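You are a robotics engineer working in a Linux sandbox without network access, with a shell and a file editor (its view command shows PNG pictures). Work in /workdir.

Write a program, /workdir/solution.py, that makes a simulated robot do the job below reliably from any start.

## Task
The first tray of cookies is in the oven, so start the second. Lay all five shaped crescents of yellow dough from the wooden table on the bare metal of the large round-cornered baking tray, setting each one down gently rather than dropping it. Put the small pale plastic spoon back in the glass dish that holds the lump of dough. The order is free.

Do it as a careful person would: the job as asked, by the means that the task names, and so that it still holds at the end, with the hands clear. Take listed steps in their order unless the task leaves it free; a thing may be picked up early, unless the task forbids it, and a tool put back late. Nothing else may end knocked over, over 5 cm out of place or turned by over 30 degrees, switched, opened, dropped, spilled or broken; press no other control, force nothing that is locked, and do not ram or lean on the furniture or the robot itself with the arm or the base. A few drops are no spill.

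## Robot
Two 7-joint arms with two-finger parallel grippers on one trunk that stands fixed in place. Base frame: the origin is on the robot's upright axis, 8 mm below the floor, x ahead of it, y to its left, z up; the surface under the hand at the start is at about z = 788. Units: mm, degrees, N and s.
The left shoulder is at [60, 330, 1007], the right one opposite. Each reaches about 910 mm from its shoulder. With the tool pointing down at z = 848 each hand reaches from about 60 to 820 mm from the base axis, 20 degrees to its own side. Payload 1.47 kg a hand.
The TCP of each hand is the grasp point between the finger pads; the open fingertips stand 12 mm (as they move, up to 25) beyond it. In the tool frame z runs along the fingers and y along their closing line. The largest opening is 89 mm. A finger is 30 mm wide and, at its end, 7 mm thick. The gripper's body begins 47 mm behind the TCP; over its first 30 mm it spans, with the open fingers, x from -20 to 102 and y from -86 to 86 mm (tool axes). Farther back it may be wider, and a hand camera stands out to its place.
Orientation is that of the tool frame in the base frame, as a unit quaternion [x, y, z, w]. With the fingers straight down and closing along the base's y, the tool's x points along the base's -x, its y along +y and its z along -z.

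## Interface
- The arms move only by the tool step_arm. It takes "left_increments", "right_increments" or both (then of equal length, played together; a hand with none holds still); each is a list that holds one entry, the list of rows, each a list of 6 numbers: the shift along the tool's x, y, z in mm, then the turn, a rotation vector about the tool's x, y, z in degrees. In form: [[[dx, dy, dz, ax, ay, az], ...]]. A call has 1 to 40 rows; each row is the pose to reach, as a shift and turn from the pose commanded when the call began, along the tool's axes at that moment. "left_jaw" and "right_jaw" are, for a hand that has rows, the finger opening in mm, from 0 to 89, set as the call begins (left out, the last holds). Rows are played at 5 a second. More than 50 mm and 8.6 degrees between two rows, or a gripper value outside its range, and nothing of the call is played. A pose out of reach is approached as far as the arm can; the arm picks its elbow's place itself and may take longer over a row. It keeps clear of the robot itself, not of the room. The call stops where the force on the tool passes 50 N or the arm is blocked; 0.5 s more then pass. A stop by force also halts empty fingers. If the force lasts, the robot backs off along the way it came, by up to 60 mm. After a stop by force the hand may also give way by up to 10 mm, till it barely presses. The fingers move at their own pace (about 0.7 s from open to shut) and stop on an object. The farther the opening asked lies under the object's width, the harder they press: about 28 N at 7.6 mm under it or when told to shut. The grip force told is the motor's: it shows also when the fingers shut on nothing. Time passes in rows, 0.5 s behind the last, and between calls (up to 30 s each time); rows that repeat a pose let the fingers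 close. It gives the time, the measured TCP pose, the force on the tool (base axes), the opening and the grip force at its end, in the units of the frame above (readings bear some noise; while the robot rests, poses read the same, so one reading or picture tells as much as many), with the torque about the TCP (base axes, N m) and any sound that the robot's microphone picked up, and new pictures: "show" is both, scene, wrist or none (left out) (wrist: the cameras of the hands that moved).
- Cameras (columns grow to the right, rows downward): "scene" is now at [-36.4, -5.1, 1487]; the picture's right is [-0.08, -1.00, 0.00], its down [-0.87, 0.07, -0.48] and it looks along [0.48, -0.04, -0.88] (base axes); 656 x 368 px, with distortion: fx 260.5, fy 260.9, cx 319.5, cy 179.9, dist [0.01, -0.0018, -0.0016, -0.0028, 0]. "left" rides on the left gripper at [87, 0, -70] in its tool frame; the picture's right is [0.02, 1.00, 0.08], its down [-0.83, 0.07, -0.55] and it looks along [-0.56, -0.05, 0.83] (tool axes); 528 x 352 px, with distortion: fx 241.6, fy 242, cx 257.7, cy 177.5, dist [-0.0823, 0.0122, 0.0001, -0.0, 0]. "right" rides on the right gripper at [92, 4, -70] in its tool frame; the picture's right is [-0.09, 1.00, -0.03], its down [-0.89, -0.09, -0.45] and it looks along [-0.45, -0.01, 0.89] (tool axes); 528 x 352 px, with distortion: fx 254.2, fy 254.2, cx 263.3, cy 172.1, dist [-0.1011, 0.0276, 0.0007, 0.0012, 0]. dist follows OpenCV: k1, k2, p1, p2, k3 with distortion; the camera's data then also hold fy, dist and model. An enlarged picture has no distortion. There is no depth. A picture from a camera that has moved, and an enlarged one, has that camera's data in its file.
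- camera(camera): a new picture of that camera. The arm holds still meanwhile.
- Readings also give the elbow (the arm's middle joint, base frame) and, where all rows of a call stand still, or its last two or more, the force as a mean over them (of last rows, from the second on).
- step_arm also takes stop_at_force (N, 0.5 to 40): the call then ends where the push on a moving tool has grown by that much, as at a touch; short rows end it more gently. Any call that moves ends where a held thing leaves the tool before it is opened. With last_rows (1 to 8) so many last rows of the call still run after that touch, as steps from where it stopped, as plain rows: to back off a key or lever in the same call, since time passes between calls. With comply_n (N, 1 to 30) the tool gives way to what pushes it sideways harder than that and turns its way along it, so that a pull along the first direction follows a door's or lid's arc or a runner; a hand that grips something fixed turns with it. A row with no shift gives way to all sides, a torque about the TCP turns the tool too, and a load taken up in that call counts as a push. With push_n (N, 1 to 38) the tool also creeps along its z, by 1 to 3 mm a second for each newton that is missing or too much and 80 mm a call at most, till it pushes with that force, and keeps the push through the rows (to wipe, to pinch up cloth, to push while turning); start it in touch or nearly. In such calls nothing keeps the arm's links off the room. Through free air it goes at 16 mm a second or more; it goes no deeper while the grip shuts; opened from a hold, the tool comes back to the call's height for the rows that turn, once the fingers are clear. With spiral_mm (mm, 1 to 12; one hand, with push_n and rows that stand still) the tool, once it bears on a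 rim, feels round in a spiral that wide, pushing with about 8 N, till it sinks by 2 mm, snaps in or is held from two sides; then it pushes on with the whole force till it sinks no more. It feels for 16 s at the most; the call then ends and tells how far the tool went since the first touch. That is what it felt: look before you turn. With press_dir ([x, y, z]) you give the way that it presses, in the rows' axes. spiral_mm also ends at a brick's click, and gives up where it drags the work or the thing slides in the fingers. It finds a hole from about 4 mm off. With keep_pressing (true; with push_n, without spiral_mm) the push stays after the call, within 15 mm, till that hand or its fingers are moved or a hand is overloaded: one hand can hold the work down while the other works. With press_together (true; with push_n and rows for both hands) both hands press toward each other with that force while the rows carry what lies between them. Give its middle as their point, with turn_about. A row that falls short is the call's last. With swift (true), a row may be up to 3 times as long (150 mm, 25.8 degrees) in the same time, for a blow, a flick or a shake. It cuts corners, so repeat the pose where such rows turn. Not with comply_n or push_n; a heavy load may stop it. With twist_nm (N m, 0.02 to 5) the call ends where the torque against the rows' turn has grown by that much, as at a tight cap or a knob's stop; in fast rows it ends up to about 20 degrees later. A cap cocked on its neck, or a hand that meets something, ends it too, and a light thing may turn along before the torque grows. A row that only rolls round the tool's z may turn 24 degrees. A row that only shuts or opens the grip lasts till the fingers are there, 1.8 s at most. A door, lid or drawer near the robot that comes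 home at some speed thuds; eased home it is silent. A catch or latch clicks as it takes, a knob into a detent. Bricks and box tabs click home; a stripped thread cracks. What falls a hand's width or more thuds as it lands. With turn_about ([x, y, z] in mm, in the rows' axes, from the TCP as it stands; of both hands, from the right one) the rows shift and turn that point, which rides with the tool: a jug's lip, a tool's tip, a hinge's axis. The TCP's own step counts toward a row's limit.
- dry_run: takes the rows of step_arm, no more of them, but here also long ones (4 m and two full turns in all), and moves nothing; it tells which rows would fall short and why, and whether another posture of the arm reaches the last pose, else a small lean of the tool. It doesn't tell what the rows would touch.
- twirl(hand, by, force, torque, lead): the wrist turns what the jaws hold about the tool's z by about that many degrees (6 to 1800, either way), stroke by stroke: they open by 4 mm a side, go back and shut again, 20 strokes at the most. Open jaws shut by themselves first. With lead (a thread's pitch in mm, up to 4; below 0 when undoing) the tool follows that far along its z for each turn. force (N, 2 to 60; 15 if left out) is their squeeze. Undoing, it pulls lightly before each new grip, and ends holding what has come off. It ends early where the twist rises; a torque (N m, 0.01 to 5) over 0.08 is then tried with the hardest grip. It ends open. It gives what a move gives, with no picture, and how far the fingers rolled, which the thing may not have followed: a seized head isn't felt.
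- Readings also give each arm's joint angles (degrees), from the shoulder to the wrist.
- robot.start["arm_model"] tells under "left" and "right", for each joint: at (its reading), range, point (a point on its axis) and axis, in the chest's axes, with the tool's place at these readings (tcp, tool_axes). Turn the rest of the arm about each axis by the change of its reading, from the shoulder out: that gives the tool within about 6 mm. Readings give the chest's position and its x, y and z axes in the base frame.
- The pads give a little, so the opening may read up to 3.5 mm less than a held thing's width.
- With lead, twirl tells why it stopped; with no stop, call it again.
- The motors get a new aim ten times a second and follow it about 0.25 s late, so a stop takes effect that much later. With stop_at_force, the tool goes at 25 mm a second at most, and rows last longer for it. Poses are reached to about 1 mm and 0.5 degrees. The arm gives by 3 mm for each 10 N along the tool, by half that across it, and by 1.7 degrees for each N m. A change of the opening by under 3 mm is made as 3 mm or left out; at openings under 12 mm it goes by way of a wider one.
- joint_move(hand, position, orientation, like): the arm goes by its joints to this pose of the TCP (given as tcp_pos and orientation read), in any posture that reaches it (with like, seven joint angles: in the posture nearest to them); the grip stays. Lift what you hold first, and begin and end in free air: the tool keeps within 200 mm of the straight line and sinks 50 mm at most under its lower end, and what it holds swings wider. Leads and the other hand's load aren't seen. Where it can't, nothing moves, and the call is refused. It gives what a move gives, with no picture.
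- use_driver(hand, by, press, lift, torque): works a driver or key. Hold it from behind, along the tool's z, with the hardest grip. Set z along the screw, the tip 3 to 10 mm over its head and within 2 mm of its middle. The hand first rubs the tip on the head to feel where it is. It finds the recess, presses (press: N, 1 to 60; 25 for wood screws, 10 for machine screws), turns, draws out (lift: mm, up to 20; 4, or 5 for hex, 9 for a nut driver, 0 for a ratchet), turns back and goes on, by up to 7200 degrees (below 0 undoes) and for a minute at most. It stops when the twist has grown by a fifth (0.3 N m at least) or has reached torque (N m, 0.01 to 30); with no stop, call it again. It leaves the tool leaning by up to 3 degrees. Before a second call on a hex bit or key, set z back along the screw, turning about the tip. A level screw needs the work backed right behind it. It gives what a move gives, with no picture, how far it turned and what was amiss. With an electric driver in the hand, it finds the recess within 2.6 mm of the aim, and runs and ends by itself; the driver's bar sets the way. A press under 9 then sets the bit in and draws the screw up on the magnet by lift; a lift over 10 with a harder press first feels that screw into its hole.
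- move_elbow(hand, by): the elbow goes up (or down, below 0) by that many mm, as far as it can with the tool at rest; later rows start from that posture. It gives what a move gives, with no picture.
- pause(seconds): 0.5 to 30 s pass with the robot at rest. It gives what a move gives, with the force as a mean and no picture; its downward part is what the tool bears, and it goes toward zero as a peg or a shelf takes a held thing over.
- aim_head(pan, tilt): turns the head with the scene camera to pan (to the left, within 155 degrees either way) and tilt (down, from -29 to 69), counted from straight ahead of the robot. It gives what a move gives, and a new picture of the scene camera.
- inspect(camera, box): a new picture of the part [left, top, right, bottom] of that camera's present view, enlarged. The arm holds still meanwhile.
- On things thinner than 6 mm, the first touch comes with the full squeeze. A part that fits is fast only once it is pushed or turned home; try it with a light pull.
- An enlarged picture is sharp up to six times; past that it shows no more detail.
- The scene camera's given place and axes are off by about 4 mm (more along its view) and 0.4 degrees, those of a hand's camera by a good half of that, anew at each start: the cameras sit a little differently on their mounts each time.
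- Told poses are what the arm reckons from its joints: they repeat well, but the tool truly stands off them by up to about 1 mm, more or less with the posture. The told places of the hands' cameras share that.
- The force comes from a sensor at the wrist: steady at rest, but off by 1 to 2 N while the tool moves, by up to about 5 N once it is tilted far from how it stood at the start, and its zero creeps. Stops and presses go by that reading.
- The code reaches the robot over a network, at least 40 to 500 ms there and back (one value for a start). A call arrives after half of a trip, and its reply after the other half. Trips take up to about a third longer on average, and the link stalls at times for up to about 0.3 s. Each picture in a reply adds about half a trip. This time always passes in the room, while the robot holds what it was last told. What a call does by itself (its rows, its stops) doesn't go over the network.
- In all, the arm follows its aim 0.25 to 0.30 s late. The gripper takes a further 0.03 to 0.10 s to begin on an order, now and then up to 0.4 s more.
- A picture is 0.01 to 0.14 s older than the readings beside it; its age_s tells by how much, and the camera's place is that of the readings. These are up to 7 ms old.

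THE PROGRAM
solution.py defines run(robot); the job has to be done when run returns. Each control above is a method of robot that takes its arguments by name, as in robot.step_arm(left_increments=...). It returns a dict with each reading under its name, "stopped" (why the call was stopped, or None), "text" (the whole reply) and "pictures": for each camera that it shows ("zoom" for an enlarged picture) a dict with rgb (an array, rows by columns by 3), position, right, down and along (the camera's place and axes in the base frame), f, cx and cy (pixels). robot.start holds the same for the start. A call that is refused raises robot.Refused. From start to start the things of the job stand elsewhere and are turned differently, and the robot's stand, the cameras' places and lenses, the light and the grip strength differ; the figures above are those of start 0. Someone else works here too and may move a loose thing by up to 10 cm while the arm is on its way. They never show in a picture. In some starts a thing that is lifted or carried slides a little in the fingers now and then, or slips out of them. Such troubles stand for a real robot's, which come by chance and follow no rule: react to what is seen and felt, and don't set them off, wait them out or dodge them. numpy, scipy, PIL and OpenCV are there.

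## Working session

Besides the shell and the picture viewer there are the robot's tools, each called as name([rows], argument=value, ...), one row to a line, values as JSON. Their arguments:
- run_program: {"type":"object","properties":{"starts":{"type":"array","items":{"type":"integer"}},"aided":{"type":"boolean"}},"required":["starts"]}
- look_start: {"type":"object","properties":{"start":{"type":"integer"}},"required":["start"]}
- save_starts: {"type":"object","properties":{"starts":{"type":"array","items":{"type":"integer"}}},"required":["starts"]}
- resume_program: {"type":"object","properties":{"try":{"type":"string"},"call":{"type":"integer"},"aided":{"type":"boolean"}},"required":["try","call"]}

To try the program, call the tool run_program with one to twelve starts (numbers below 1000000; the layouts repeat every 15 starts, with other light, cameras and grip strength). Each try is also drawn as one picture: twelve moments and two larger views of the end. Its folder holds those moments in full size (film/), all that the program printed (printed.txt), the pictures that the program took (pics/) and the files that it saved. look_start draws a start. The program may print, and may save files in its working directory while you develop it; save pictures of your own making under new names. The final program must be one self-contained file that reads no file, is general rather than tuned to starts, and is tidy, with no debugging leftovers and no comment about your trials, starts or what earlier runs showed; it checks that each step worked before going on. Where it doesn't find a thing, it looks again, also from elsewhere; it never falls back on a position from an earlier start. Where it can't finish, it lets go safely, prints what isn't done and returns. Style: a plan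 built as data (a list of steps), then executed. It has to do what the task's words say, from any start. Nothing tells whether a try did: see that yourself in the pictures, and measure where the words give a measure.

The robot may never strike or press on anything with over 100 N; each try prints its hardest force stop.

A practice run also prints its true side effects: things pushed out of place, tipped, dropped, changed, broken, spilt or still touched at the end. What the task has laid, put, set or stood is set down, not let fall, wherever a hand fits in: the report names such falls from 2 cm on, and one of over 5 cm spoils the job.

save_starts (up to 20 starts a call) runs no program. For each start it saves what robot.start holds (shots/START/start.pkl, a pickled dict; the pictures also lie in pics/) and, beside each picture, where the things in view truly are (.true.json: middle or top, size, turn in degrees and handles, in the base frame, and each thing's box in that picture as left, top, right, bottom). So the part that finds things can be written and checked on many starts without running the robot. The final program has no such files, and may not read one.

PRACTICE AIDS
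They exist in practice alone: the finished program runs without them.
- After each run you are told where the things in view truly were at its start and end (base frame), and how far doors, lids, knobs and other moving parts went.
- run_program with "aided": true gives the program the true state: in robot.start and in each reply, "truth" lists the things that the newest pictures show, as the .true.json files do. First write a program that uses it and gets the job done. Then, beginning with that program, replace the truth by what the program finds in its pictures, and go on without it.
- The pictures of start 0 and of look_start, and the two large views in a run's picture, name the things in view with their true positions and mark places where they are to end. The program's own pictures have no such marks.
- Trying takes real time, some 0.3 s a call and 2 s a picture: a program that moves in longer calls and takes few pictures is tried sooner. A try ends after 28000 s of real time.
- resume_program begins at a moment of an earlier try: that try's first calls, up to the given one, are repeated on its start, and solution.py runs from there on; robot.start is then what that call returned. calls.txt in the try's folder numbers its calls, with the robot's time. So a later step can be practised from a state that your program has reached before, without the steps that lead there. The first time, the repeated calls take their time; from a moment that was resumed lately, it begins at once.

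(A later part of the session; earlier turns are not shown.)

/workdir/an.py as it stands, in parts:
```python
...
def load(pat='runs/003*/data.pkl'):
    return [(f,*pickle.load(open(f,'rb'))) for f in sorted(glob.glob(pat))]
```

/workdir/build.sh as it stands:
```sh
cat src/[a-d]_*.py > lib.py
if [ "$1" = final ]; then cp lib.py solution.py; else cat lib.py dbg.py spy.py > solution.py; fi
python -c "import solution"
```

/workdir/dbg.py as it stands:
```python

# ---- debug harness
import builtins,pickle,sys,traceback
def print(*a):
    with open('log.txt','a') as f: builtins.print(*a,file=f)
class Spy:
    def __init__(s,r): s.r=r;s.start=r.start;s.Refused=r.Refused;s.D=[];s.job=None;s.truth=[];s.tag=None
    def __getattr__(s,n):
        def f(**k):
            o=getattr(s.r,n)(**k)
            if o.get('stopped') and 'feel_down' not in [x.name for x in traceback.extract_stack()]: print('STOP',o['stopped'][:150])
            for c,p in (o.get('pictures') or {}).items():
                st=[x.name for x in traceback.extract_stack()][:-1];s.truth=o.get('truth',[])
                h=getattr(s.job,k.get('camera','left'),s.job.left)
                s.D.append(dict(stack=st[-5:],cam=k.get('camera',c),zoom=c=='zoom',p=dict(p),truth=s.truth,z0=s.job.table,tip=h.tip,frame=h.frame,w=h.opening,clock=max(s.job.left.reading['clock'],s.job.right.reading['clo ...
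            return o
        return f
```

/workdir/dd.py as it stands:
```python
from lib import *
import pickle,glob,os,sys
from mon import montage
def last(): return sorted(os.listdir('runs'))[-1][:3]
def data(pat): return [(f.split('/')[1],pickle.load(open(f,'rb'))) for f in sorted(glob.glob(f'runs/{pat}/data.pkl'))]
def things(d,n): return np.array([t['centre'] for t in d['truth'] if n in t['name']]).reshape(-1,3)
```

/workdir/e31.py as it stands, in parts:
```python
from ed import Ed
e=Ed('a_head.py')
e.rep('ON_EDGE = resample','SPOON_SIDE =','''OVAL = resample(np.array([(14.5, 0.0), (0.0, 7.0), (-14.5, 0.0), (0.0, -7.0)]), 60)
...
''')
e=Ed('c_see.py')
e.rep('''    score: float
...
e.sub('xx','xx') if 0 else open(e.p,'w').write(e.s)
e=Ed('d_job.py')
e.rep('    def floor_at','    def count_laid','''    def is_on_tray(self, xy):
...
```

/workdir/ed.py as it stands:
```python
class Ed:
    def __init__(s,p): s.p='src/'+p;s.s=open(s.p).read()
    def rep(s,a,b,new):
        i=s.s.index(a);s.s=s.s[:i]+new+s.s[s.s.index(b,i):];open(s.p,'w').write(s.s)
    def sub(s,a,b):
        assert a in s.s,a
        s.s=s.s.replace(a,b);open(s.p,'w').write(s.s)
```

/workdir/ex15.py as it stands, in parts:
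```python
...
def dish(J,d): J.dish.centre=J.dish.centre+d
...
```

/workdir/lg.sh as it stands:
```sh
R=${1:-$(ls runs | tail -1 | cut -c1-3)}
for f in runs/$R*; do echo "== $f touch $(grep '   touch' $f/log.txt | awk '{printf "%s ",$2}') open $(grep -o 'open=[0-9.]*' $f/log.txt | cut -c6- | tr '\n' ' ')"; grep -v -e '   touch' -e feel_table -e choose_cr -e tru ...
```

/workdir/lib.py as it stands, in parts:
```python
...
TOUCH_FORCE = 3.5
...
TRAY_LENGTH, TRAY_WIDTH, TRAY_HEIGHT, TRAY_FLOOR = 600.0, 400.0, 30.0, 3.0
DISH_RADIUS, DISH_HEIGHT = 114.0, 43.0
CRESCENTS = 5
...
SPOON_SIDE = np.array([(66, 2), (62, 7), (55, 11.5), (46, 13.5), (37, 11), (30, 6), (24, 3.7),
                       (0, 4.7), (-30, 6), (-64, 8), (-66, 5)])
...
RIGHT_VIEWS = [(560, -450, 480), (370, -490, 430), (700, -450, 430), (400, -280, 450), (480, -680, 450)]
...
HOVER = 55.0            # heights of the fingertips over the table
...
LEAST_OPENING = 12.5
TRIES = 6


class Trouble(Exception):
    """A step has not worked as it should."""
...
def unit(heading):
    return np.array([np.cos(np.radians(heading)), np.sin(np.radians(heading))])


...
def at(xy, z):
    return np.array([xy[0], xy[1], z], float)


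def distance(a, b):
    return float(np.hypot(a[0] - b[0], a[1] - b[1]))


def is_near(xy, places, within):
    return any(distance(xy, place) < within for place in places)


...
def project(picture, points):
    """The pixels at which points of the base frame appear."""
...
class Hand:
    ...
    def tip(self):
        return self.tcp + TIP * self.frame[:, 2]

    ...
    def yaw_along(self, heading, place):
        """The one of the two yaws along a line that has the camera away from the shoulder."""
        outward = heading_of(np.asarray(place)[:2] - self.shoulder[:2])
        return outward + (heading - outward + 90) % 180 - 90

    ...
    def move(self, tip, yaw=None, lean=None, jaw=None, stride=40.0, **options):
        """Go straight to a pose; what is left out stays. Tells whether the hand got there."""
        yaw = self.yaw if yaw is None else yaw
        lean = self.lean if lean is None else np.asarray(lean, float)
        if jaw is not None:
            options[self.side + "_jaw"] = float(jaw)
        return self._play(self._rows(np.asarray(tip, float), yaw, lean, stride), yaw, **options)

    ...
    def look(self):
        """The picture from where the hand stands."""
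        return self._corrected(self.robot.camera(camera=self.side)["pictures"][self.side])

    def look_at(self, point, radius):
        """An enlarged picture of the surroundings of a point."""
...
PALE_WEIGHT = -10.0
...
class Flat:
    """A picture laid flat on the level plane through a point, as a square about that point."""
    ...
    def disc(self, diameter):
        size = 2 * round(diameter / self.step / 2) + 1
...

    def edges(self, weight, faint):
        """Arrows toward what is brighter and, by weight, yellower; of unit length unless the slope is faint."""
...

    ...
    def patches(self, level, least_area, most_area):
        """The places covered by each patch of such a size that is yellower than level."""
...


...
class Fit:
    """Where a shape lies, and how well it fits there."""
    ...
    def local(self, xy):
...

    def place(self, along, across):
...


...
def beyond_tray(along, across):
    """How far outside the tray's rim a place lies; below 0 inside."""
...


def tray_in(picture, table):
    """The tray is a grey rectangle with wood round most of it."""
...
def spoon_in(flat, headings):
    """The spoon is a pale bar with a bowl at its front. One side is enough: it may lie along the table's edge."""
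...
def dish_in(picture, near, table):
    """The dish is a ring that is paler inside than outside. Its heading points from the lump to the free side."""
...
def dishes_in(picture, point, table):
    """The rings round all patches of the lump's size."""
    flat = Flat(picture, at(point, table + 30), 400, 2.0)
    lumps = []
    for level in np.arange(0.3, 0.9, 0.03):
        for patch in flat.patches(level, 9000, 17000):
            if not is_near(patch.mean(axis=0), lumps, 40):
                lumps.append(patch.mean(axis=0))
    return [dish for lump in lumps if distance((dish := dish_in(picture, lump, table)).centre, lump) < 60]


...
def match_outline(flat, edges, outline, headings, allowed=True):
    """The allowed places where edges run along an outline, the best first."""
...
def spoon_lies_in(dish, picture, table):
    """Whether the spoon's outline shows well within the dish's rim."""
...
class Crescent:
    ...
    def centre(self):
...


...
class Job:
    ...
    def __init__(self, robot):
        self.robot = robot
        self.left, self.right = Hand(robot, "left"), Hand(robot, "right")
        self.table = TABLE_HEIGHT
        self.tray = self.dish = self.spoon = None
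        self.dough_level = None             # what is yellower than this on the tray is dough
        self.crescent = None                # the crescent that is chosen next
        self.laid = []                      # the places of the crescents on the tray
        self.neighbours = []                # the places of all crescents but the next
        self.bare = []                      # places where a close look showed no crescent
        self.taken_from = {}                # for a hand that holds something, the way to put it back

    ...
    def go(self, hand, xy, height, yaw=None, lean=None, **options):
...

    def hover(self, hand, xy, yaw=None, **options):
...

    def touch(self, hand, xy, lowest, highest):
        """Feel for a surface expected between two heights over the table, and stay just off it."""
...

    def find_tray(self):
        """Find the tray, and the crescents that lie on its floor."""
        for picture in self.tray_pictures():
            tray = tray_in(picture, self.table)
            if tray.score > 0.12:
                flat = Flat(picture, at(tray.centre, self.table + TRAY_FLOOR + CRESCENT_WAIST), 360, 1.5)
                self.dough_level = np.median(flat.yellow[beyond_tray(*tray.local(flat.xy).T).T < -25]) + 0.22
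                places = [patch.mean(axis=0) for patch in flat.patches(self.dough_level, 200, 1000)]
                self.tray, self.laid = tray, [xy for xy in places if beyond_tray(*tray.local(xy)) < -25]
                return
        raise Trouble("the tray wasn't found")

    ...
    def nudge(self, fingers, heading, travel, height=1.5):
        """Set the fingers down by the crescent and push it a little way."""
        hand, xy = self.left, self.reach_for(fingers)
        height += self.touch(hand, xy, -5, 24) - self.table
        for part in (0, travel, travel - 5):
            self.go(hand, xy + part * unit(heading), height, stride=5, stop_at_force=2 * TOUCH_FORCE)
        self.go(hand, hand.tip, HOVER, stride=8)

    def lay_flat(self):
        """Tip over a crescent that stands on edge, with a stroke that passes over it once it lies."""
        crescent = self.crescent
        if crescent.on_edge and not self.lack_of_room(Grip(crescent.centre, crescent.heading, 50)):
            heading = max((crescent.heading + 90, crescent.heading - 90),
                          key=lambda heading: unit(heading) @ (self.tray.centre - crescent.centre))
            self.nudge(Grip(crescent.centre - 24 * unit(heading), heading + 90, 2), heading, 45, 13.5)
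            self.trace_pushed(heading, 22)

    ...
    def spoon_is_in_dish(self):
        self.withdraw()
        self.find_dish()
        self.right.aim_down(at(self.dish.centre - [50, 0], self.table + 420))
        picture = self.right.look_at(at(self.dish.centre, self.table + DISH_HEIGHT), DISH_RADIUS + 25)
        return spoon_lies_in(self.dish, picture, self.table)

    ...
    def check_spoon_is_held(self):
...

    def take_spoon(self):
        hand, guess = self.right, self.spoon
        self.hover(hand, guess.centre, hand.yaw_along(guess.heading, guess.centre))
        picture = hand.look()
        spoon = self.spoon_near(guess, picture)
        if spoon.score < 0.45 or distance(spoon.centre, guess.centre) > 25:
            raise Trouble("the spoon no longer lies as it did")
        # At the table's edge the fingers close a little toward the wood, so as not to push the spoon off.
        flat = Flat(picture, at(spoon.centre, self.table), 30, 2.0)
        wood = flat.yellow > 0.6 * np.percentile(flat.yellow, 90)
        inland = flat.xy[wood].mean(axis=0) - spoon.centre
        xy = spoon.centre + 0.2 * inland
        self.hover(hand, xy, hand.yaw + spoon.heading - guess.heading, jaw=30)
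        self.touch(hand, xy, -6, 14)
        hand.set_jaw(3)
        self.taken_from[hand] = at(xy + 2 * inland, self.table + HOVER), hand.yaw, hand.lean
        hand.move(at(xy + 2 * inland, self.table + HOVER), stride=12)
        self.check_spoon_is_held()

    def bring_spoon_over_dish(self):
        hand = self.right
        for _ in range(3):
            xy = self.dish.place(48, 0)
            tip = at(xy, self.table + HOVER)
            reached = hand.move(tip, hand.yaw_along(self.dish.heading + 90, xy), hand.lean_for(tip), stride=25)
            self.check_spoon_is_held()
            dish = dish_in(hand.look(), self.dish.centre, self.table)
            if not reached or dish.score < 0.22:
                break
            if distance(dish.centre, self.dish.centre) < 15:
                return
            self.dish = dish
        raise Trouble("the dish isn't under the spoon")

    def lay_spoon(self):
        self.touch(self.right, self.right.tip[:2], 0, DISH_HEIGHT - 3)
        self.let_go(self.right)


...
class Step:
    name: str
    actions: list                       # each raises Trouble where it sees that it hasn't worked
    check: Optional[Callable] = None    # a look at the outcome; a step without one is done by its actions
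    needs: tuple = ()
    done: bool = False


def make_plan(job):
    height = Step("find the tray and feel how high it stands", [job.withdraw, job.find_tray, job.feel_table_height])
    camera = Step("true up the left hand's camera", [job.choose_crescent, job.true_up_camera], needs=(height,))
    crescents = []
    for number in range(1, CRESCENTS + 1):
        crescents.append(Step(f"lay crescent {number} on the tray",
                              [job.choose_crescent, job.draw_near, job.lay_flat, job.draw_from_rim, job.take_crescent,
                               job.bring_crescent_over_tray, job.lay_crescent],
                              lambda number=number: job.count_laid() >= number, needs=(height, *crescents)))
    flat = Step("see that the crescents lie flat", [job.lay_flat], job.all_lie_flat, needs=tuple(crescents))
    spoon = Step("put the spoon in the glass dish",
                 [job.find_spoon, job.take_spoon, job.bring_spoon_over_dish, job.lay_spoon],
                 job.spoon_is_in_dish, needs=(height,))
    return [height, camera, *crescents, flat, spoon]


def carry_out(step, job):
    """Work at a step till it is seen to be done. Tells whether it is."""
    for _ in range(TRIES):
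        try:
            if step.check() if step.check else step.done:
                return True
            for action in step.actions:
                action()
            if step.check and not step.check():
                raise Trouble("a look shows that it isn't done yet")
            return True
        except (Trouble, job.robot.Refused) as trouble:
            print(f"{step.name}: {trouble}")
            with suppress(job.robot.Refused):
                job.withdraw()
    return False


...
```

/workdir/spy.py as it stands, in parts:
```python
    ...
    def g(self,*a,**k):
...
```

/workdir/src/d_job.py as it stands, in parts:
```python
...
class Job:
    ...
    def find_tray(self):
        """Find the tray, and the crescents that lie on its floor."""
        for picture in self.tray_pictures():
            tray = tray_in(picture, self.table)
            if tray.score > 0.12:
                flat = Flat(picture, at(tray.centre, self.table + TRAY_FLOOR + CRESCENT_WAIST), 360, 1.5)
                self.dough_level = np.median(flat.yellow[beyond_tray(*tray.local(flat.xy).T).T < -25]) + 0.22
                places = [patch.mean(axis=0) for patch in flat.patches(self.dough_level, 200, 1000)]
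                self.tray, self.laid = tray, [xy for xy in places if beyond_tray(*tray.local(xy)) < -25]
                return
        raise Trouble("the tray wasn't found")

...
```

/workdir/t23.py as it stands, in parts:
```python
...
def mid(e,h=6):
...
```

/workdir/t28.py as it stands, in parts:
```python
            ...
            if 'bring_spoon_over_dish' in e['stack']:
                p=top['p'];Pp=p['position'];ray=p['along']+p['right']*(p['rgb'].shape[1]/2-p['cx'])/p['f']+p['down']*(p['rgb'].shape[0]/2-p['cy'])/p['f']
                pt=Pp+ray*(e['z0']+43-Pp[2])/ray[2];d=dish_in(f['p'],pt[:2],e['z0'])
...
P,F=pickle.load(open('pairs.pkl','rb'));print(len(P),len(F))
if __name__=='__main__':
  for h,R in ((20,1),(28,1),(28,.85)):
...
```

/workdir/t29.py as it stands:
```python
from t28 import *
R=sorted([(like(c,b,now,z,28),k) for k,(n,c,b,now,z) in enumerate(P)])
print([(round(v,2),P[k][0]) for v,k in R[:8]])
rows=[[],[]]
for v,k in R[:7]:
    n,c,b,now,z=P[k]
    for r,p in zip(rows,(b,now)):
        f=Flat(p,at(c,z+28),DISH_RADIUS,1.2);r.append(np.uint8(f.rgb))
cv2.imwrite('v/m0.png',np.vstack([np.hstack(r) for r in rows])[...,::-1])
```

View /workdir/v/m0.png

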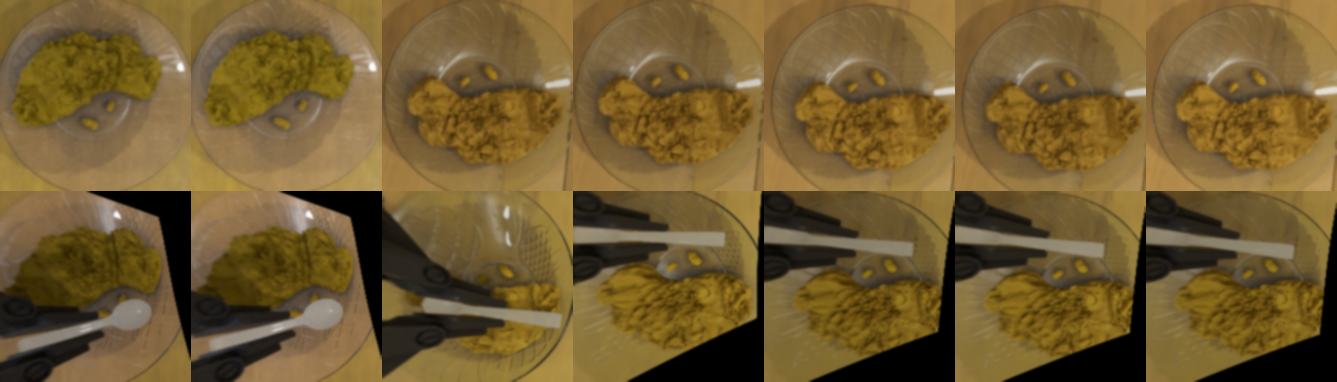

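```bash
cd /workdir && cat > t30.py <<'E'
from t28 import *
def like(c,before,now,table):
    old,new=(Flat(p,at(c,table+28),DISH_RADIUS,2.0) for p in (before,now))
    rays=np.insert(new.xy,2,table+28,axis=2)-now['position']
    aside=abs(rays@now['right'])
    shown=(np.linalg.norm(old.xy-c,axis=-1)<DISH_RADIUS)&(cv2.erode(new.rgb[...,0],new.disc(12))>0)&(aside>W)
    return np.corrcoef(old.yellow[shown],new.yellow[shown])[0,1] if shown.sum()>50 else 0
for W in (30,38,46):
    for s in (0,15,30,50,80):
        v=[]
        for n,c,b,now,z in P:
            for a in (range(0,360,90) if s else [0]):
                d=s*unit(a+20);v.append(like(c+d,{**b,'position':b['position']+at(d,0)},now,z))
        print(W,s,np.percentile(v,[0,5,25,50,75,95,100]).round(2))
E
python t30.py
cat > t31.py <<'E'
from t28 import *
from multiprocessing import Pool
def dishes2(picture, point, table):
    flat = Flat(picture, at(point, table + 30), 400, 2.0)
    lumps = []
    for Y in (flat.yellow, cv2.morphologyEx(flat.yellow, cv2.MORPH_CLOSE, flat.disc(26))):
      flat.yellow=Y
      for level in np.arange(0.3, 0.9, 0.03):
        for patch in flat.patches(level, 9000, 17000):
            if not is_near(patch.mean(axis=0), lumps, 40):
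                lumps.append(patch.mean(axis=0))
    return [dish for lump in lumps if distance((dish := dish_in(picture, lump, table)).centre, lump) < 60]
def dishes3(picture, point, table):
    flat = Flat(picture, at(point, table + 30), 400, 2.0)
    lumps = []
    for level in np.arange(0.3, 0.9, 0.03):
        for patch in flat.patches(level, 4500, 17000):
            if not is_near(patch.mean(axis=0), lumps, 40):
                lumps.append(patch.mean(axis=0))
    return [dish for lump in lumps if distance((dish := dish_in(picture, lump, table)).centre, lump) < 70]
def f(a):
    n,i,e=a;o=[]
    for fn in (dishes_in,dishes2,dishes3):
        d=sorted(fn(e['p'],e['p']['position'],e['z0']),key=lambda d:-d.score)
        other=max([x.score for x in d if distance(x.centre,d[0].centre)>20],default=0)
        o.append(f"{d[0].centre.round()} {d[0].score:.2f} {other:.2f}" if d else '-')
    return n[1:3]+n[9:],i,o
if __name__=='__main__':
    cv2.setNumThreads(1)
    L={}
    for a in F:
        if a[0][:3] in('023','028','021') and distance(a[2]['p']['position'],RIGHT_VIEWS[0])<20: L[a[0]]=a
    for r in Pool(2).map(f,list(L.values())): print(r[0],r[1],' | '.join(r[2]))
E
python t31.py
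```

```text
44 146
30 0 [0.23 0.72 0.74 0.78 0.82 0.92 0.93]
30 15 [0.17 0.44 0.57 0.66 0.71 0.79 0.86]
30 30 [0.04 0.17 0.32 0.43 0.54 0.65 0.76]
30 50 [-0.31 -0.24  0.02  0.26  0.39  0.53  0.65]
30 80 [-0.68 -0.5  -0.19 -0.02  0.2   0.37  0.49]
38 0 [0.29 0.7  0.76 0.8  0.86 0.93 0.95]
38 15 [0.2  0.44 0.58 0.66 0.72 0.8  0.87]
38 30 [0.01 0.17 0.31 0.45 0.56 0.66 0.77]
38 50 [-0.34 -0.26  0.02  0.27  0.39  0.54  0.65]
38 80 [-0.68 -0.55 -0.17  0.02  0.17  0.36  0.5 ]
46 0 [0.38 0.68 0.77 0.83 0.9  0.94 0.95]
46 15 [0.12 0.41 0.6  0.67 0.74 0.82 0.87]
46 30 [0.03 0.17 0.32 0.46 0.56 0.66 0.76]
46 50 [-0.34 -0.24  0.03  0.27  0.41  0.52  0.64]
46 80 [-0.67 -0.56 -0.18  0.03  0.18  0.34  0.48]
44 146
2115 293 [ 536. -389.] 0.98 0.36 | [ 536. -389.] 0.98 0.36 | [ 536. -389.] 0.98 0.36
2116 64 [ 751. -377.] 0.90 0.00 | [ 751. -377.] 0.90 0.00 | [ 751. -377.] 0.90 0.00
2121 68 [ 659. -445.] 0.93 0.00 | [ 659. -445.] 0.93 0.00 | [ 659. -445.] 0.93 0.00
2123 68 [ 649. -491.] 0.95 0.00 | [ 649. -491.] 0.95 0.00 | [ 649. -491.] 0.95 0.00
2124 68 [ 558. -520.] 0.94 0.00 | [ 558. -520.] 0.94 0.00 | [ 558. -520.] 0.94 0.00
2125 66 [ 570. -365.] 0.97 0.00 | [ 570. -365.] 0.97 0.00 | [ 570. -365.] 0.97 0.00
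2360 72 [ 538. -387.] 0.87 0.00 | [ 538. -387.] 0.87 0.00 | [ 538. -387.] 0.87 0.00
2362 70 [ 540. -415.] 0.55 0.34 | [ 540. -415.] 0.55 0.34 | [ 540. -415.] 0.55 0.34
2363 70 [ 677. -413.] 0.89 0.00 | [ 677. -413.] 0.89 0.00 | [ 677. -413.] 0.89 0.00
2364 70 [ 551. -471.] 0.98 0.00 | [ 551. -471.] 0.98 0.00 | [ 551. -471.] 0.98 0.39
2365 70 [ 596. -433.] 0.97 0.00 | [ 596. -433.] 0.97 0.00 | [ 596. -433.] 0.97 0.00
2367 70 [ 576. -384.] 0.97 0.00 | [ 576. -384.] 0.97 0.00 | [ 576. -384.] 0.97 0.00
2371 72 [ 605. -498.] 0.97 0.00 | [ 605. -498.] 0.97 0.00 | [ 605. -498.] 0.97 0.00
2372 72 [ 616. -463.] 0.92 0.00 | [ 616. -463.] 0.92 0.00 | [ 616. -463.] 0.92 0.00
2373 74 [ 667. -557.] 0.97 0.00 | [ 667. -557.] 0.97 0.00 | [ 667. -557.] 0.97 0.00
2374 70 [ 550. -482.] 0.61 0.00 | [ 550. -482.] 0.61 0.00 | [ 550. -482.] 0.61 0.00
281 153 - | [ 736. -390.] 0.43 0.00 | [ 736. -390.] 0.42 0.00
2810 96 [ 569. -366.] 0.87 0.31 | [ 569. -366.] 0.87 0.31 | [ 569. -366.] 0.87 0.31
286 172 [ 660. -446.] 0.95 0.00 | [ 660. -446.] 0.95 0.00 | [ 660. -446.] 0.95 0.36
288 92 [ 648. -490.] 0.69 0.00 | [ 648. -490.] 0.69 0.00 | [ 648. -490.] 0.69 0.00
289 130 [ 559. -518.] 0.98 0.00 | [ 559. -518.] 0.98 0.00 | [ 559. -518.] 0.98 0.00
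```

```bash
cd /workdir && sed -i 's/^for W in (30,38,46):/W=38\nfor W in (38,) if __name__=="__main__" else ():/' t30.py && sed -i 's/from t28/from t30/; s/like(c,b,now,z,28)/like(c,b,now,z)/' t29.py && python t29.py
```

```text
44 146
[(np.float64(0.29), '028_start1'), (np.float64(0.7), '028_start1'), (np.float64(0.7), '027_start12'), (np.float64(0.71), '028_start1'), (np.float64(0.73), '023_start67'), (np.float64(0.73), '028_start1'), (np.float64(0.74), '028_start1'), (np.float64(0.74), '028_start1')]
```

View /workdir/v/m0.png

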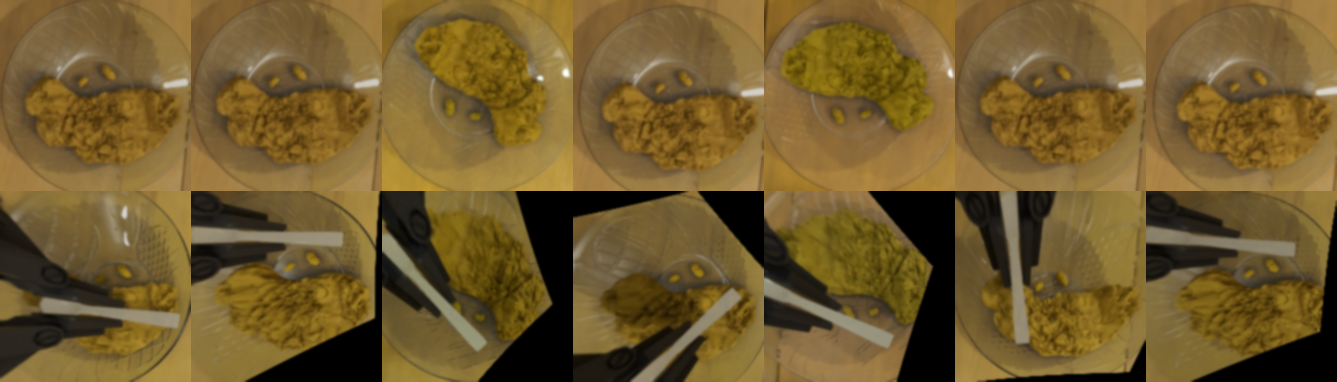

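```bash
cd /workdir && cat > e32.py <<'E'
from ed import Ed
e=Ed('a_head.py')
e.sub('DISH_RADIUS, DISH_HEIGHT = 114.0, 43.0','DISH_RADIUS, DISH_HEIGHT, LUMP_HEIGHT = 114.0, 43.0, 28.0')
e=Ed('c_see.py')
e.sub('''"""The rings round all patches of the lump's size."""
    flat = Flat(picture, at(point, table + 30), 400, 2.0)''','''"""The rings round all patches as large as the lump, or as half of it: the spoon may lie across it."""
    flat = Flat(picture, at(point, table + LUMP_HEIGHT), 400, 2.0)''')
e.sub('flat.patches(level, 9000, 17000)','flat.patches(level, 4500, 17000)')
e.sub('''.centre, lump) < 60]
''','''.centre, lump) < 70]


def dish_has_stayed(dish, before, now, table):
    """Whether lump and glass show where they did before, left and right of the fingers and what these hold."""
    point = at(dish.centre, table + LUMP_HEIGHT)
    old, new = (Flat(picture, point, DISH_RADIUS, 2.0) for picture in (before, now))
    within = np.linalg.norm(new.xy - dish.centre, axis=-1) < DISH_RADIUS
    aside = abs((np.insert(new.xy, 2, point[2], axis=2) - now["position"]) @ now["right"]) > 38
    shown = within & aside & (cv2.erode(new.rgb[..., 0], new.disc(12)) > 0)
    return np.corrcoef(old.yellow[shown], new.yellow[shown])[0, 1] > 0.55
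''')
e=Ed('d_job.py')
e.sub('''        self.tray = self.dish = self.spoon = None
''','''        self.tray = self.dish = self.spoon = None
        self.dish_picture = None            # the dish as it was last seen from above
''')
e.sub('''        picture = self.right.look_at(at(self.dish.centre, self.table + DISH_HEIGHT), DISH_RADIUS + 25)
        return spoon_lies_in(self.dish, picture, self.table)''','''        self.dish_picture = self.right.look_at(at(self.dish.centre, self.table + DISH_HEIGHT), DISH_RADIUS + 25)
        return spoon_lies_in(self.dish, self.dish_picture, self.table)''')
e.rep('    def bring_spoon_over_dish','    def lay_spoon','''    def bring_spoon_over_dish(self):
        hand, xy = self.right, self.dish.place(48, 0)
        self.hover(hand, xy, hand.yaw_along(self.dish.heading + 90, xy), stride=25)
        self.check_spoon_is_held()
        if not dish_has_stayed(self.dish, self.dish_picture, hand.look(), self.table):
            raise Trouble("the dish no longer stands where it did")

''')
e.sub('self.touch(self.right, self.right.tip[:2], 0, DISH_HEIGHT - 3)','self.touch(self.right, self.right.tip, 2, DISH_HEIGHT - 3)')
e.sub('''        hand.move(at(xy + 2 * inland, self.table + HOVER), stride=12)
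''','''        self.go(hand, xy + 2 * inland, HOVER, stride=12)
''')
e.sub('''            self.go(hand, xy + part * unit(heading), height, stride=5, stop_at_force=2 * TOUCH_FORCE)
''','''            if not hand.move(at(xy + part * unit(heading), z), stride=5, stop_at_force=2 * TOUCH_FORCE):
                break
''')
e.sub('        height += self.touch(hand, xy, -5, 24) - self.table\n','        z = self.touch(hand, xy, -5, 24) + height\n')
e.sub('and push it a little way."""','and push it a little way, as long as nothing resists."""')
e.sub('heading, 45, 13.5)','heading, 45, 15)')
e.sub('''    needs: tuple = ()
''','''    needs: tuple = ()
    tries: int = 6
''')
e.sub('range(TRIES)','range(step.tries)')
e.sub('needs=tuple(crescents))','needs=tuple(crescents), tries=3)')
Ed('a_head.py').sub('TRIES = 6\n','')
E
python e32.py && sh build.sh && awk 'length>120' lib.py
cat > t32.py <<'E'
from dd import *
for n,D in sum((data(r+'_*') for r in ('021','023','028')),[]):
    o=[];E=[e for e in D if 'find_tray' in e['stack'] and e['cam']=='left']
    for e in (E[0],E[-1]):
        tray=tray_in(e['p'],e['z0']);flat = Flat(e['p'], at(tray.centre, e['z0']+9), 360, 1.5)
        lv = np.median(flat.yellow[beyond_tray(*tray.local(flat.xy).T).T < -25]) + 0.22
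        o.append([round(float(b)) for p in flat.patches(lv,200,1000) if -45<(b:=beyond_tray(*tray.local(p.mean(axis=0))))<5])
    if any(o): print(n,o)
E
python t32.py
```

```text
028_start1 [[], [-43, -36]]
028_start8 [[], [-41]]
028_start9 [[], [-18]]
```

```bash
cd /workdir && python - <<'E'
from ed import Ed
e=Ed('d_job.py')
e.sub('''        self.go(hand, xy + 2 * inland, HOVER, stride=12)
''','''        hand.move(at(xy + 2 * inland, self.table + HOVER), stride=12)
''')
e.sub('if beyond_tray(*tray.local(xy)) < -25]','if beyond_tray(*tray.local(xy)) < -15]')
E
sh build.sh; sed -i "s/^_after('choose_crescent',1.*/SQUEEZE=10.0/; s/^_after('find_spoon'.*/_after('take_spoon',1,dish)/; s/^def dish(J,d):.*/def dish(J,d):\n    d[1]=abs(d[1]);J.dish.centre=J.dish.centre+d;J.dish_picture['position']=J.dish_picture['position']+at(d,0)/" ex15.py; cat ex15.py >> solution.py
```

```text
(no output)
```

run_program(starts=[1,9,12,65], aided=true)

```text
start 1: the program ran to its end; ended at 517 s after 258 calls; force stops 0; side effects: none; picture: runs/029_start1/film.png
truly, at the start (base frame, mm): dough crescent middle [576.0, 409.0, 785.0]; round-cornered baking tray middle [613.0, 21.0, 794.0], turned 98.0 degrees; dough crescent middle [528.0, 388.0, 785.0]; dough crescent middle [455.0, 261.0, 785.0]; dough crescent middle [710.0, 428.0, 785.0]; dough crescent middle [472.0, 375.0, 785.0]; plastic spoon middle [416.0, -414.0, 781.0], turned -32.0 degrees; glass dish middle [748.0, -378.0, 801.0], turned 77.0 degrees
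truly, at the end (base frame, mm): dough crescent middle [503.0, 73.0, 788.0]; round-cornered baking tray middle [613.0, 21.0, 794.0], turned 98.0 degrees; dough crescent middle [697.0, 100.0, 788.0]; dough crescent middle [631.0, 88.0, 788.0]; dough crescent middle [439.0, 67.0, 788.0]; dough crescent middle [573.0, 78.0, 788.0]; plastic spoon middle [746.0, -415.0, 795.0], turned 2.0 degrees; glass dish middle [748.0, -378.0, 801.0], turned 77.0 degrees; mixer speed slider middle [731.0, -609.0, 933.0], slid to 0.0 (shut 0.0, open 24.0); hand mixer middle [703.0, -615.0, 854.0], turned -80.0 degrees; dough bit middle [731.0, -399.0, 788.0]; dough lump middle [748.0, -353.0, 799.0]; dough bit middle [764.0, -409.0, 789.0]
truly, parts that move: mixer speed slider slides from 0 (shut) to 24 (open) mm: 0 at the start, 0 to 0 on the way, 0 at the end; left mixer spindle turns from 0 (shut) to 360 (open) degrees: 0 at the start, 0 to 0 on the way, 0 at the end

start 9: the program ran to its end; ended at 567 s after 289 calls; force stops 0; side effects: none; picture: runs/029_start9/film.png
truly, at the start (base frame, mm): dough crescent middle [525.0, 248.0, 788.0]; round-cornered baking tray middle [596.0, -155.0, 797.0], turned -92.0 degrees; dough crescent middle [626.0, 170.0, 788.0]; dough crescent middle [812.0, 116.0, 788.0]; dough crescent middle [666.0, 84.0, 788.0]; dough crescent middle [354.0, 193.0, 788.0]; plastic spoon middle [335.0, -653.0, 784.0], turned 92.0 degrees; glass dish middle [560.0, -520.0, 804.0], turned -101.0 degrees; dough bit middle [545.0, -488.0, 792.0]
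truly, at the end (base frame, mm): dough crescent middle [494.0, -89.0, 791.0]; round-cornered baking tray middle [596.0, -155.0, 797.0], turned -92.0 degrees; dough crescent middle [562.0, -89.0, 791.0]; dough crescent middle [491.0, -160.0, 791.0]; dough crescent middle [422.0, -104.0, 790.0]; dough crescent middle [571.0, -145.0, 791.0]; plastic spoon middle [553.0, -493.0, 796.0], turned -170.0 degrees; glass dish middle [560.0, -520.0, 804.0], turned -101.0 degrees; dough bit middle [545.0, -488.0, 792.0]; dough lump middle [561.0, -545.0, 802.0]; dough bit middle [577.0, -499.0, 791.0]; mixer speed slider middle [612.0, -818.0, 936.0], slid to 0.0 (shut 0.0, open 24.0)
truly, parts that move: mixer speed slider slides from 0 (shut) to 24 (open) mm: 0 at the start, 0 to 0 on the way, 0 at the end

start 12: the program ran to its end; ended at 479 s after 310 calls; force stops 0; side effects: none; picture: runs/029_start12/film.png
truly, at the start (base frame, mm): dough crescent middle [307.0, 320.0, 786.0]; round-cornered baking tray middle [600.0, -26.0, 795.0], turned -83.0 degrees; dough crescent middle [720.0, 263.0, 786.0]; dough crescent middle [533.0, 345.0, 786.0]; dough crescent middle [525.0, 270.0, 786.0]; dough crescent middle [258.0, 229.0, 786.0]; plastic spoon middle [339.0, -330.0, 782.0], turned -1.0 degrees; glass dish middle [618.0, -466.0, 802.0], turned -64.0 degrees
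truly, at the end (base frame, mm): dough crescent middle [565.0, 14.0, 791.0]; round-cornered baking tray middle [600.0, -26.0, 795.0], turned -83.0 degrees; dough crescent middle [613.0, 20.0, 789.0]; dough crescent middle [501.0, 23.0, 789.0]; dough crescent middle [687.0, 49.0, 789.0]; dough crescent middle [430.0, 20.0, 789.0]; plastic spoon middle [594.0, -442.0, 795.0], turned 49.0 degrees; glass dish middle [618.0, -466.0, 802.0], turned -64.0 degrees; dough bit middle [587.0, -450.0, 790.0]; mixer speed slider middle [721.0, -677.0, 934.0], slid to 0.0 (shut 0.0, open 24.0); dough lump middle [634.0, -485.0, 800.0]; dough bit middle [619.0, -439.0, 789.0]; hand mixer middle [692.0, -682.0, 855.0], turned -82.0 degrees
truly, parts that move: mixer speed slider slides from 0 (shut) to 24 (open) mm: 0 at the start, 0 to 0 on the way, 0 at the end

start 65: the program ran to its end; ended at 393 s after 250 calls; force stops 0; side effects: none; picture: runs/029_start65/film.png
truly, at the start (base frame, mm): dough crescent middle [537.0, 269.0, 777.0]; round-cornered baking tray middle [578.0, -32.0, 787.0], turned -82.0 degrees; dough crescent middle [541.0, 327.0, 777.0]; dough crescent middle [676.0, 320.0, 777.0]; dough crescent middle [743.0, 244.0, 777.0]; dough crescent middle [296.0, 300.0, 777.0]; plastic spoon middle [345.0, -408.0, 773.0], turned 136.0 degrees; glass dish middle [599.0, -432.0, 793.0], turned -44.0 degrees; dough bit middle [590.0, -407.0, 780.0]; dough bit middle [564.0, -429.0, 781.0]
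truly, at the end (base frame, mm): dough crescent middle [668.0, 39.0, 780.0]; round-cornered baking tray middle [578.0, -32.0, 787.0], turned -82.0 degrees; dough crescent middle [599.0, 37.0, 780.0]; dough crescent middle [405.0, 7.0, 780.0]; dough crescent middle [472.0, 17.0, 780.0]; dough crescent middle [536.0, 29.0, 780.0]; plastic spoon middle [572.0, -426.0, 785.0], turned -112.0 degrees; glass dish middle [599.0, -432.0, 793.0], turned -44.0 degrees; dough bit middle [564.0, -429.0, 781.0]; dough lump middle [621.0, -445.0, 791.0]; dough bit middle [590.0, -407.0, 780.0]; mixer speed slider middle [713.0, -681.0, 926.0], slid to 0.0 (shut 0.0, open 24.0); hand mixer middle [684.0, -687.0, 847.0], turned -81.0 degrees
truly, parts that move: mixer speed slider slides from 0 (shut) to 24 (open) mm: 0 at the start, 0 to 0 on the way, 0 at the end; left mixer spindle turns from 0 (shut) to 360 (open) degrees: 0 at the start, 0 to 0 on the way, 0 at the end
```

```bash
cd /workdir && sh build.sh; sh lg.sh | cut -c1-150
```

```text
== runs/029_start1 touch -2.5 -1.2 2.9 -1.2 2.9 -1.2 2.9 -1.4 2.9 -1.3 2.9 -0.7 -0.7 24.5  open 20.0 20.5 22.0 21.6 22.0 11.2 11.2 
 1   [323] all_lie_flat True 
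 1 INJECT dish [ 83. -32.]
 1 put the spoon in the glass dish: the dish no longer stands where it did
 1   [500] all_lie_flat True 
 1 All done.
== runs/029_start12 touch -1.5 -1.1 3.4 -1.2 3.1 -1.1 2.9 -0.9 3.3 -1.2 3.3 2.3 -0.6 -0.7 19.9  open 22.7 22.1 20.0 21.6 22.1 11.2 11.2 
 1   [265] all_lie_flat False 
 1   [284] nudge  
 1   [288] trace_pushed  edge=False c=[611.2  21.2] s=0.99
 1   [303] all_lie_flat True 
 2 put the spoon in the glass dish: the spoon no longer lies as it did
 1 INJECT dish [18. 31.]
 1 put the spoon in the glass dish: the dish no longer stands where it did
 1   [469] all_lie_flat True 
 1 All done.
== runs/029_start65 touch -10.7 -0.8 3.3 -1.1 3.5 -1.1 3.2 -1.1 3.3 -0.8 3.2 -0.4 -0.3 21.2  open 21.2 22.8 22.0 20.5 20.8 11.2 11.2 
 1   [263] all_lie_flat True 
 1 INJECT dish [ 79. -31.]
 1 put the spoon in the glass dish: the dish no longer stands where it did
 1   [383] all_lie_flat True 
 1 All done.
== runs/029_start9 touch 0.3 -1.1 2.9 -1.5 3.0 -1.3 2.9 -1.3 3.0 6.7 -1.1 3.0 3.9 -0.8 -0.8 20.6  open 21.8 22.9 22.9 22.6 20.0 11.1 11.1 
 1   [292] nudge  
 1   [294] trace_pushed  edge=False c=[741.5 144.3] s=0.98
 1   [342] all_lie_flat False 
 1   [362] nudge  
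 1   [364] trace_pushed  edge=False c=[ 419.  -104.6] s=0.96
 1   [382] all_lie_flat True 
 1 INJECT dish [-91.  26.]
 1 put the spoon in the glass dish: the dish no longer stands where it did
 1   [549] all_lie_flat True 
 1 All done.
```

```bash
cd /workdir && grep find_spoon runs/029_start12/log.txt; cat > t33.py <<'E'
from t23 import *
ims=[];S=[]
for n,D in sum((data(r) for r in sys.argv[1:]),[]):
    for i,e in enumerate(D):
        if 'take_spoon' in e['stack']:
            z=D[i-1];pt=mid(z,4);g=spoon_in(Flat(z['p'],pt,100,2.0),np.arange(0,360,5))
            F=Flat(e['p'],at(g.centre,pt[2]),100,1.0);s=spoon_in(F,g.heading+np.arange(-10,11,2))
            S.append((n,g,z['p'],e['p'],e['z0']))
            c=np.ascontiguousarray(np.uint8(F.rgb));y=cv2.applyColorMap(np.uint8(np.clip(F.yellow,0,1)*255),cv2.COLORMAP_VIRIDIS)[...,::-1].copy()
            P=lambda xy:np.int32((xy-F.xy[0,0]))
            cv2.polylines(c,[P(np.array([s.place(-66,0),s.place(66,0)]))],False,(255,0,0),1)
            cv2.putText(c,f"{n[1:3]} {n[9:]} {g.score:.2f} {s.score:.2f} d{distance(s.centre,g.centre):.0f}",(2,12),0,.42,(0,255,255),1)
            ims.append((s.score,np.vstack([c,y]),distance(s.centre,g.centre)))
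pickle.dump(S,open('spoons.pkl','wb'))
ims.sort(key=lambda a:a[0]);print([(round(a[0],2),round(a[2])) for a in ims])
cv2.imwrite('v/m0.png',np.hstack([a[1] for a in ims[:7]])[...,::-1])
E
python t33.py '029_*' '028_*' '027_*' '023_*' '021_*'
```

```text
  [312] find_spoon  Fit(centre=array([ 340.5, -330. ]), heading=177.0, score=0.6218193769454956)
  [332] find_spoon  Fit(centre=array([ 340.5, -330. ]), heading=177.0, score=0.6202453374862671)
  [360] find_spoon  Fit(centre=array([ 340.5, -331. ]), heading=175.0, score=0.6675868034362793)
  [410] find_spoon  Fit(centre=array([ 340.5, -333. ]), heading=173.0, score=0.6328025460243225)
[(0.36, 19), (0.55, 2), (0.55, 100), (0.55, 4), (0.56, 4), (0.56, 3), (0.56, 4), (0.66, 5), (0.69, 2), (0.71, 2), (0.72, 3), (0.73, 6), (0.74, 1), (0.77, 1), (0.78, 1), (0.8, 1), (0.82, 1), (0.82, 3), (0.83, 1), (0.83, 1), (0.83, 2), (0.85, 3), (0.85, 5), (0.85, 6), (0.86, 6), (0.86, 2), (0.86, 2), (0.86, 3), (0.86, 4), (0.87, 5), (0.87, 2), (0.87, 4), (0.87, 2), (0.88, 1), (0.88, 4), (0.88, 2), (0.88, 3), (0.88, 4), (0.88, 3), (0.88, 3), (0.89, 2), (0.89, 2), (0.89, 4), (0.89, 7), (0.89, 2), (0.89, 2), (0.89, 1), (0.89, 3), (0.9, 3), (0.93, 5), (0.93, 5)]
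```

View /workdir/v/m0.png

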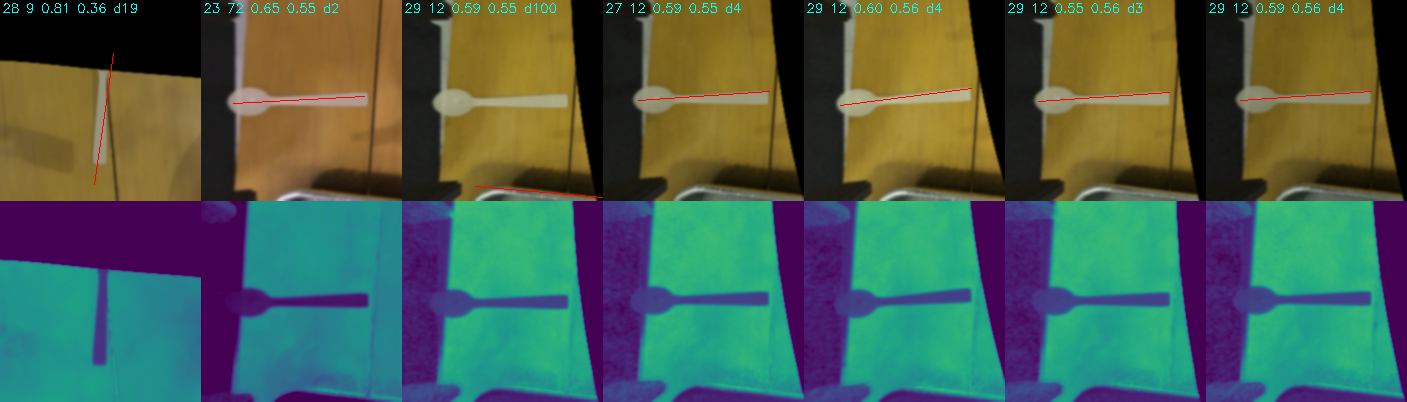

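```bash
cd /workdir && cat > t34.py <<'E'
from t23 import *
import time
from multiprocessing import Pool
corners = np.vstack([SPOON_SIDE, SPOON_SIDE[::-1] * [1, -1]])
SP = np.linspace(corners, np.roll(corners, -1, axis=0), 3, endpoint=False, axis=1).reshape(-1, 2)
def spoons(flat,headings,sizes=(0.94,1,1.06),faint=0.1,w=PALE_WEIGHT):
    ed=flat.edges(w,faint)
    return sorted([f for s in sizes for f in match_outline(flat,ed,s*SP,headings)],key=lambda f:-f.score)
def two(fits,c):
    t=max([f for f in fits if distance(f.centre,c)<15],key=lambda f:f.score,default=Fit(c,0,0))
    return t.score,max([f.score for f in fits if distance(f.centre,c)>=40],default=0)
def near(a):
    n,g,z,h,z0=a;pt=at(g.centre,z0+4);H=g.heading+np.r_[-10:11:2,170:191:2]
    return n,*two(spoons(Flat(z,pt,100,1.0),H),g.centre),*two(spoons(Flat(h,pt,100,1.0),H),g.centre)
def far(a):
    n,c,p,z0=a;t=time.time();F=Flat(p,at(p['position'],z0+4),400,2.0)
    px=project(p,at(c,z0))
    return n,*two(spoons(F,np.arange(0,360,3),(1,),0.1),c),time.time()-t,*px
if __name__=='__main__':
    cv2.setNumThreads(1)
    S=pickle.load(open('spoons.pkl','rb'));S=list({s[0]:s for s in S}.values())
    R=Pool(2).map(near,S);A=np.array([r[1:] for r in R]);print(np.percentile(A,[0,10,50,90,100],axis=0).round(2))
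    print([(r[0],np.round(r[1:],2).tolist()) for r in sorted(R,key=lambda r:min(r[1],r[3]))[:5]])
    W=[];C={s[0]:s[1].centre for s in S}
    for n,D in data('021_*')+data('023_*')+data('027_*')+data('029_*'):
        V={tuple((e['p']['position'][:2]/20).round()):e for e in D[::-1] if 'find_spoon' in e['stack'] and not e['zoom']}
        W+=[(n,C[n],e['p'],e['z0']) for e in V.values()]
    for r in Pool(2).map(far,W): print(r[0][1:3],r[0][9:],np.round(r[1:3],2),end='; ')
    print(r)
E
python t34.py
```

```text
[[0.43 0.39 0.7  0.4 ]
 [0.8  0.42 0.84 0.46]
 [0.97 0.52 0.96 0.52]
 [0.98 0.54 0.98 0.54]
 [0.98 0.56 0.98 0.56]]
[('023_start67', [0.4300000071525574, 0.38999998569488525, 0.699999988079071, 0.44999998807907104]), ('023_start64', [0.7200000286102295, 0.4000000059604645, 0.8399999737739563, 0.5]), ('027_start64', [0.7300000190734863, 0.41999998688697815, 0.8399999737739563, 0.5099999904632568]), ('029_start12', [0.800000011920929, 0.41999998688697815, 0.8399999737739563, 0.46000000834465027]), ('027_start12', [0.9700000286102295, 0.5199999809265137, 0.8700000047683716, 0.46000000834465027])]
21 15 [0.97 0.6 ]; 21 16 [0.94 0.57]; 21 21 [0.95 0.64]; 21 23 [0.96 0.61]; 21 24 [0.95 0.63]; 21 24 [0.59 0.6 ]; 21 25 [0.95 0.63]; 23 60 [0.93 0.6 ]; 23 62 [0.95 0.7 ]; 23 63 [0.95 0.6 ]; 23 64 [0.79 0.6 ]; 23 65 [0.96 0.64]; 23 67 [0.37 0.56]; 23 71 [0.94 0.6 ]; 23 71 [0.71 0.61]; 23 72 [0.9  0.58]; 23 72 [0.75 0.63]; 23 73 [0.92 0.77]; 23 74 [0.91 0.78]; 27 12 [0.93 0.62]; 27 12 [0.77 0.66]; 27 13 [0.88 0.59]; 27 64 [0.79 0.6 ]; 27 65 [0.96 0.63]; 27 71 [0.94 0.6 ]; 27 71 [0.73 0.6 ]; 29 1 [0.94 0.63]; 29 1 [0.94 0.63]; 29 12 [0.78 0.63]; 29 12 [0.93 0.59]; 29 12 [0.78 0.65]; 29 65 [0.96 0.65]; 29 65 [0.96 0.62]; 29 9 [0.96 0.61]; 29 9 [0.58 0.62]; ('029_start9', np.float32(0.58431834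), np.float32(0.61982983), 0.7767724990844727, np.float64(335.8805445323614), np.float64(264.0976455111631))
```

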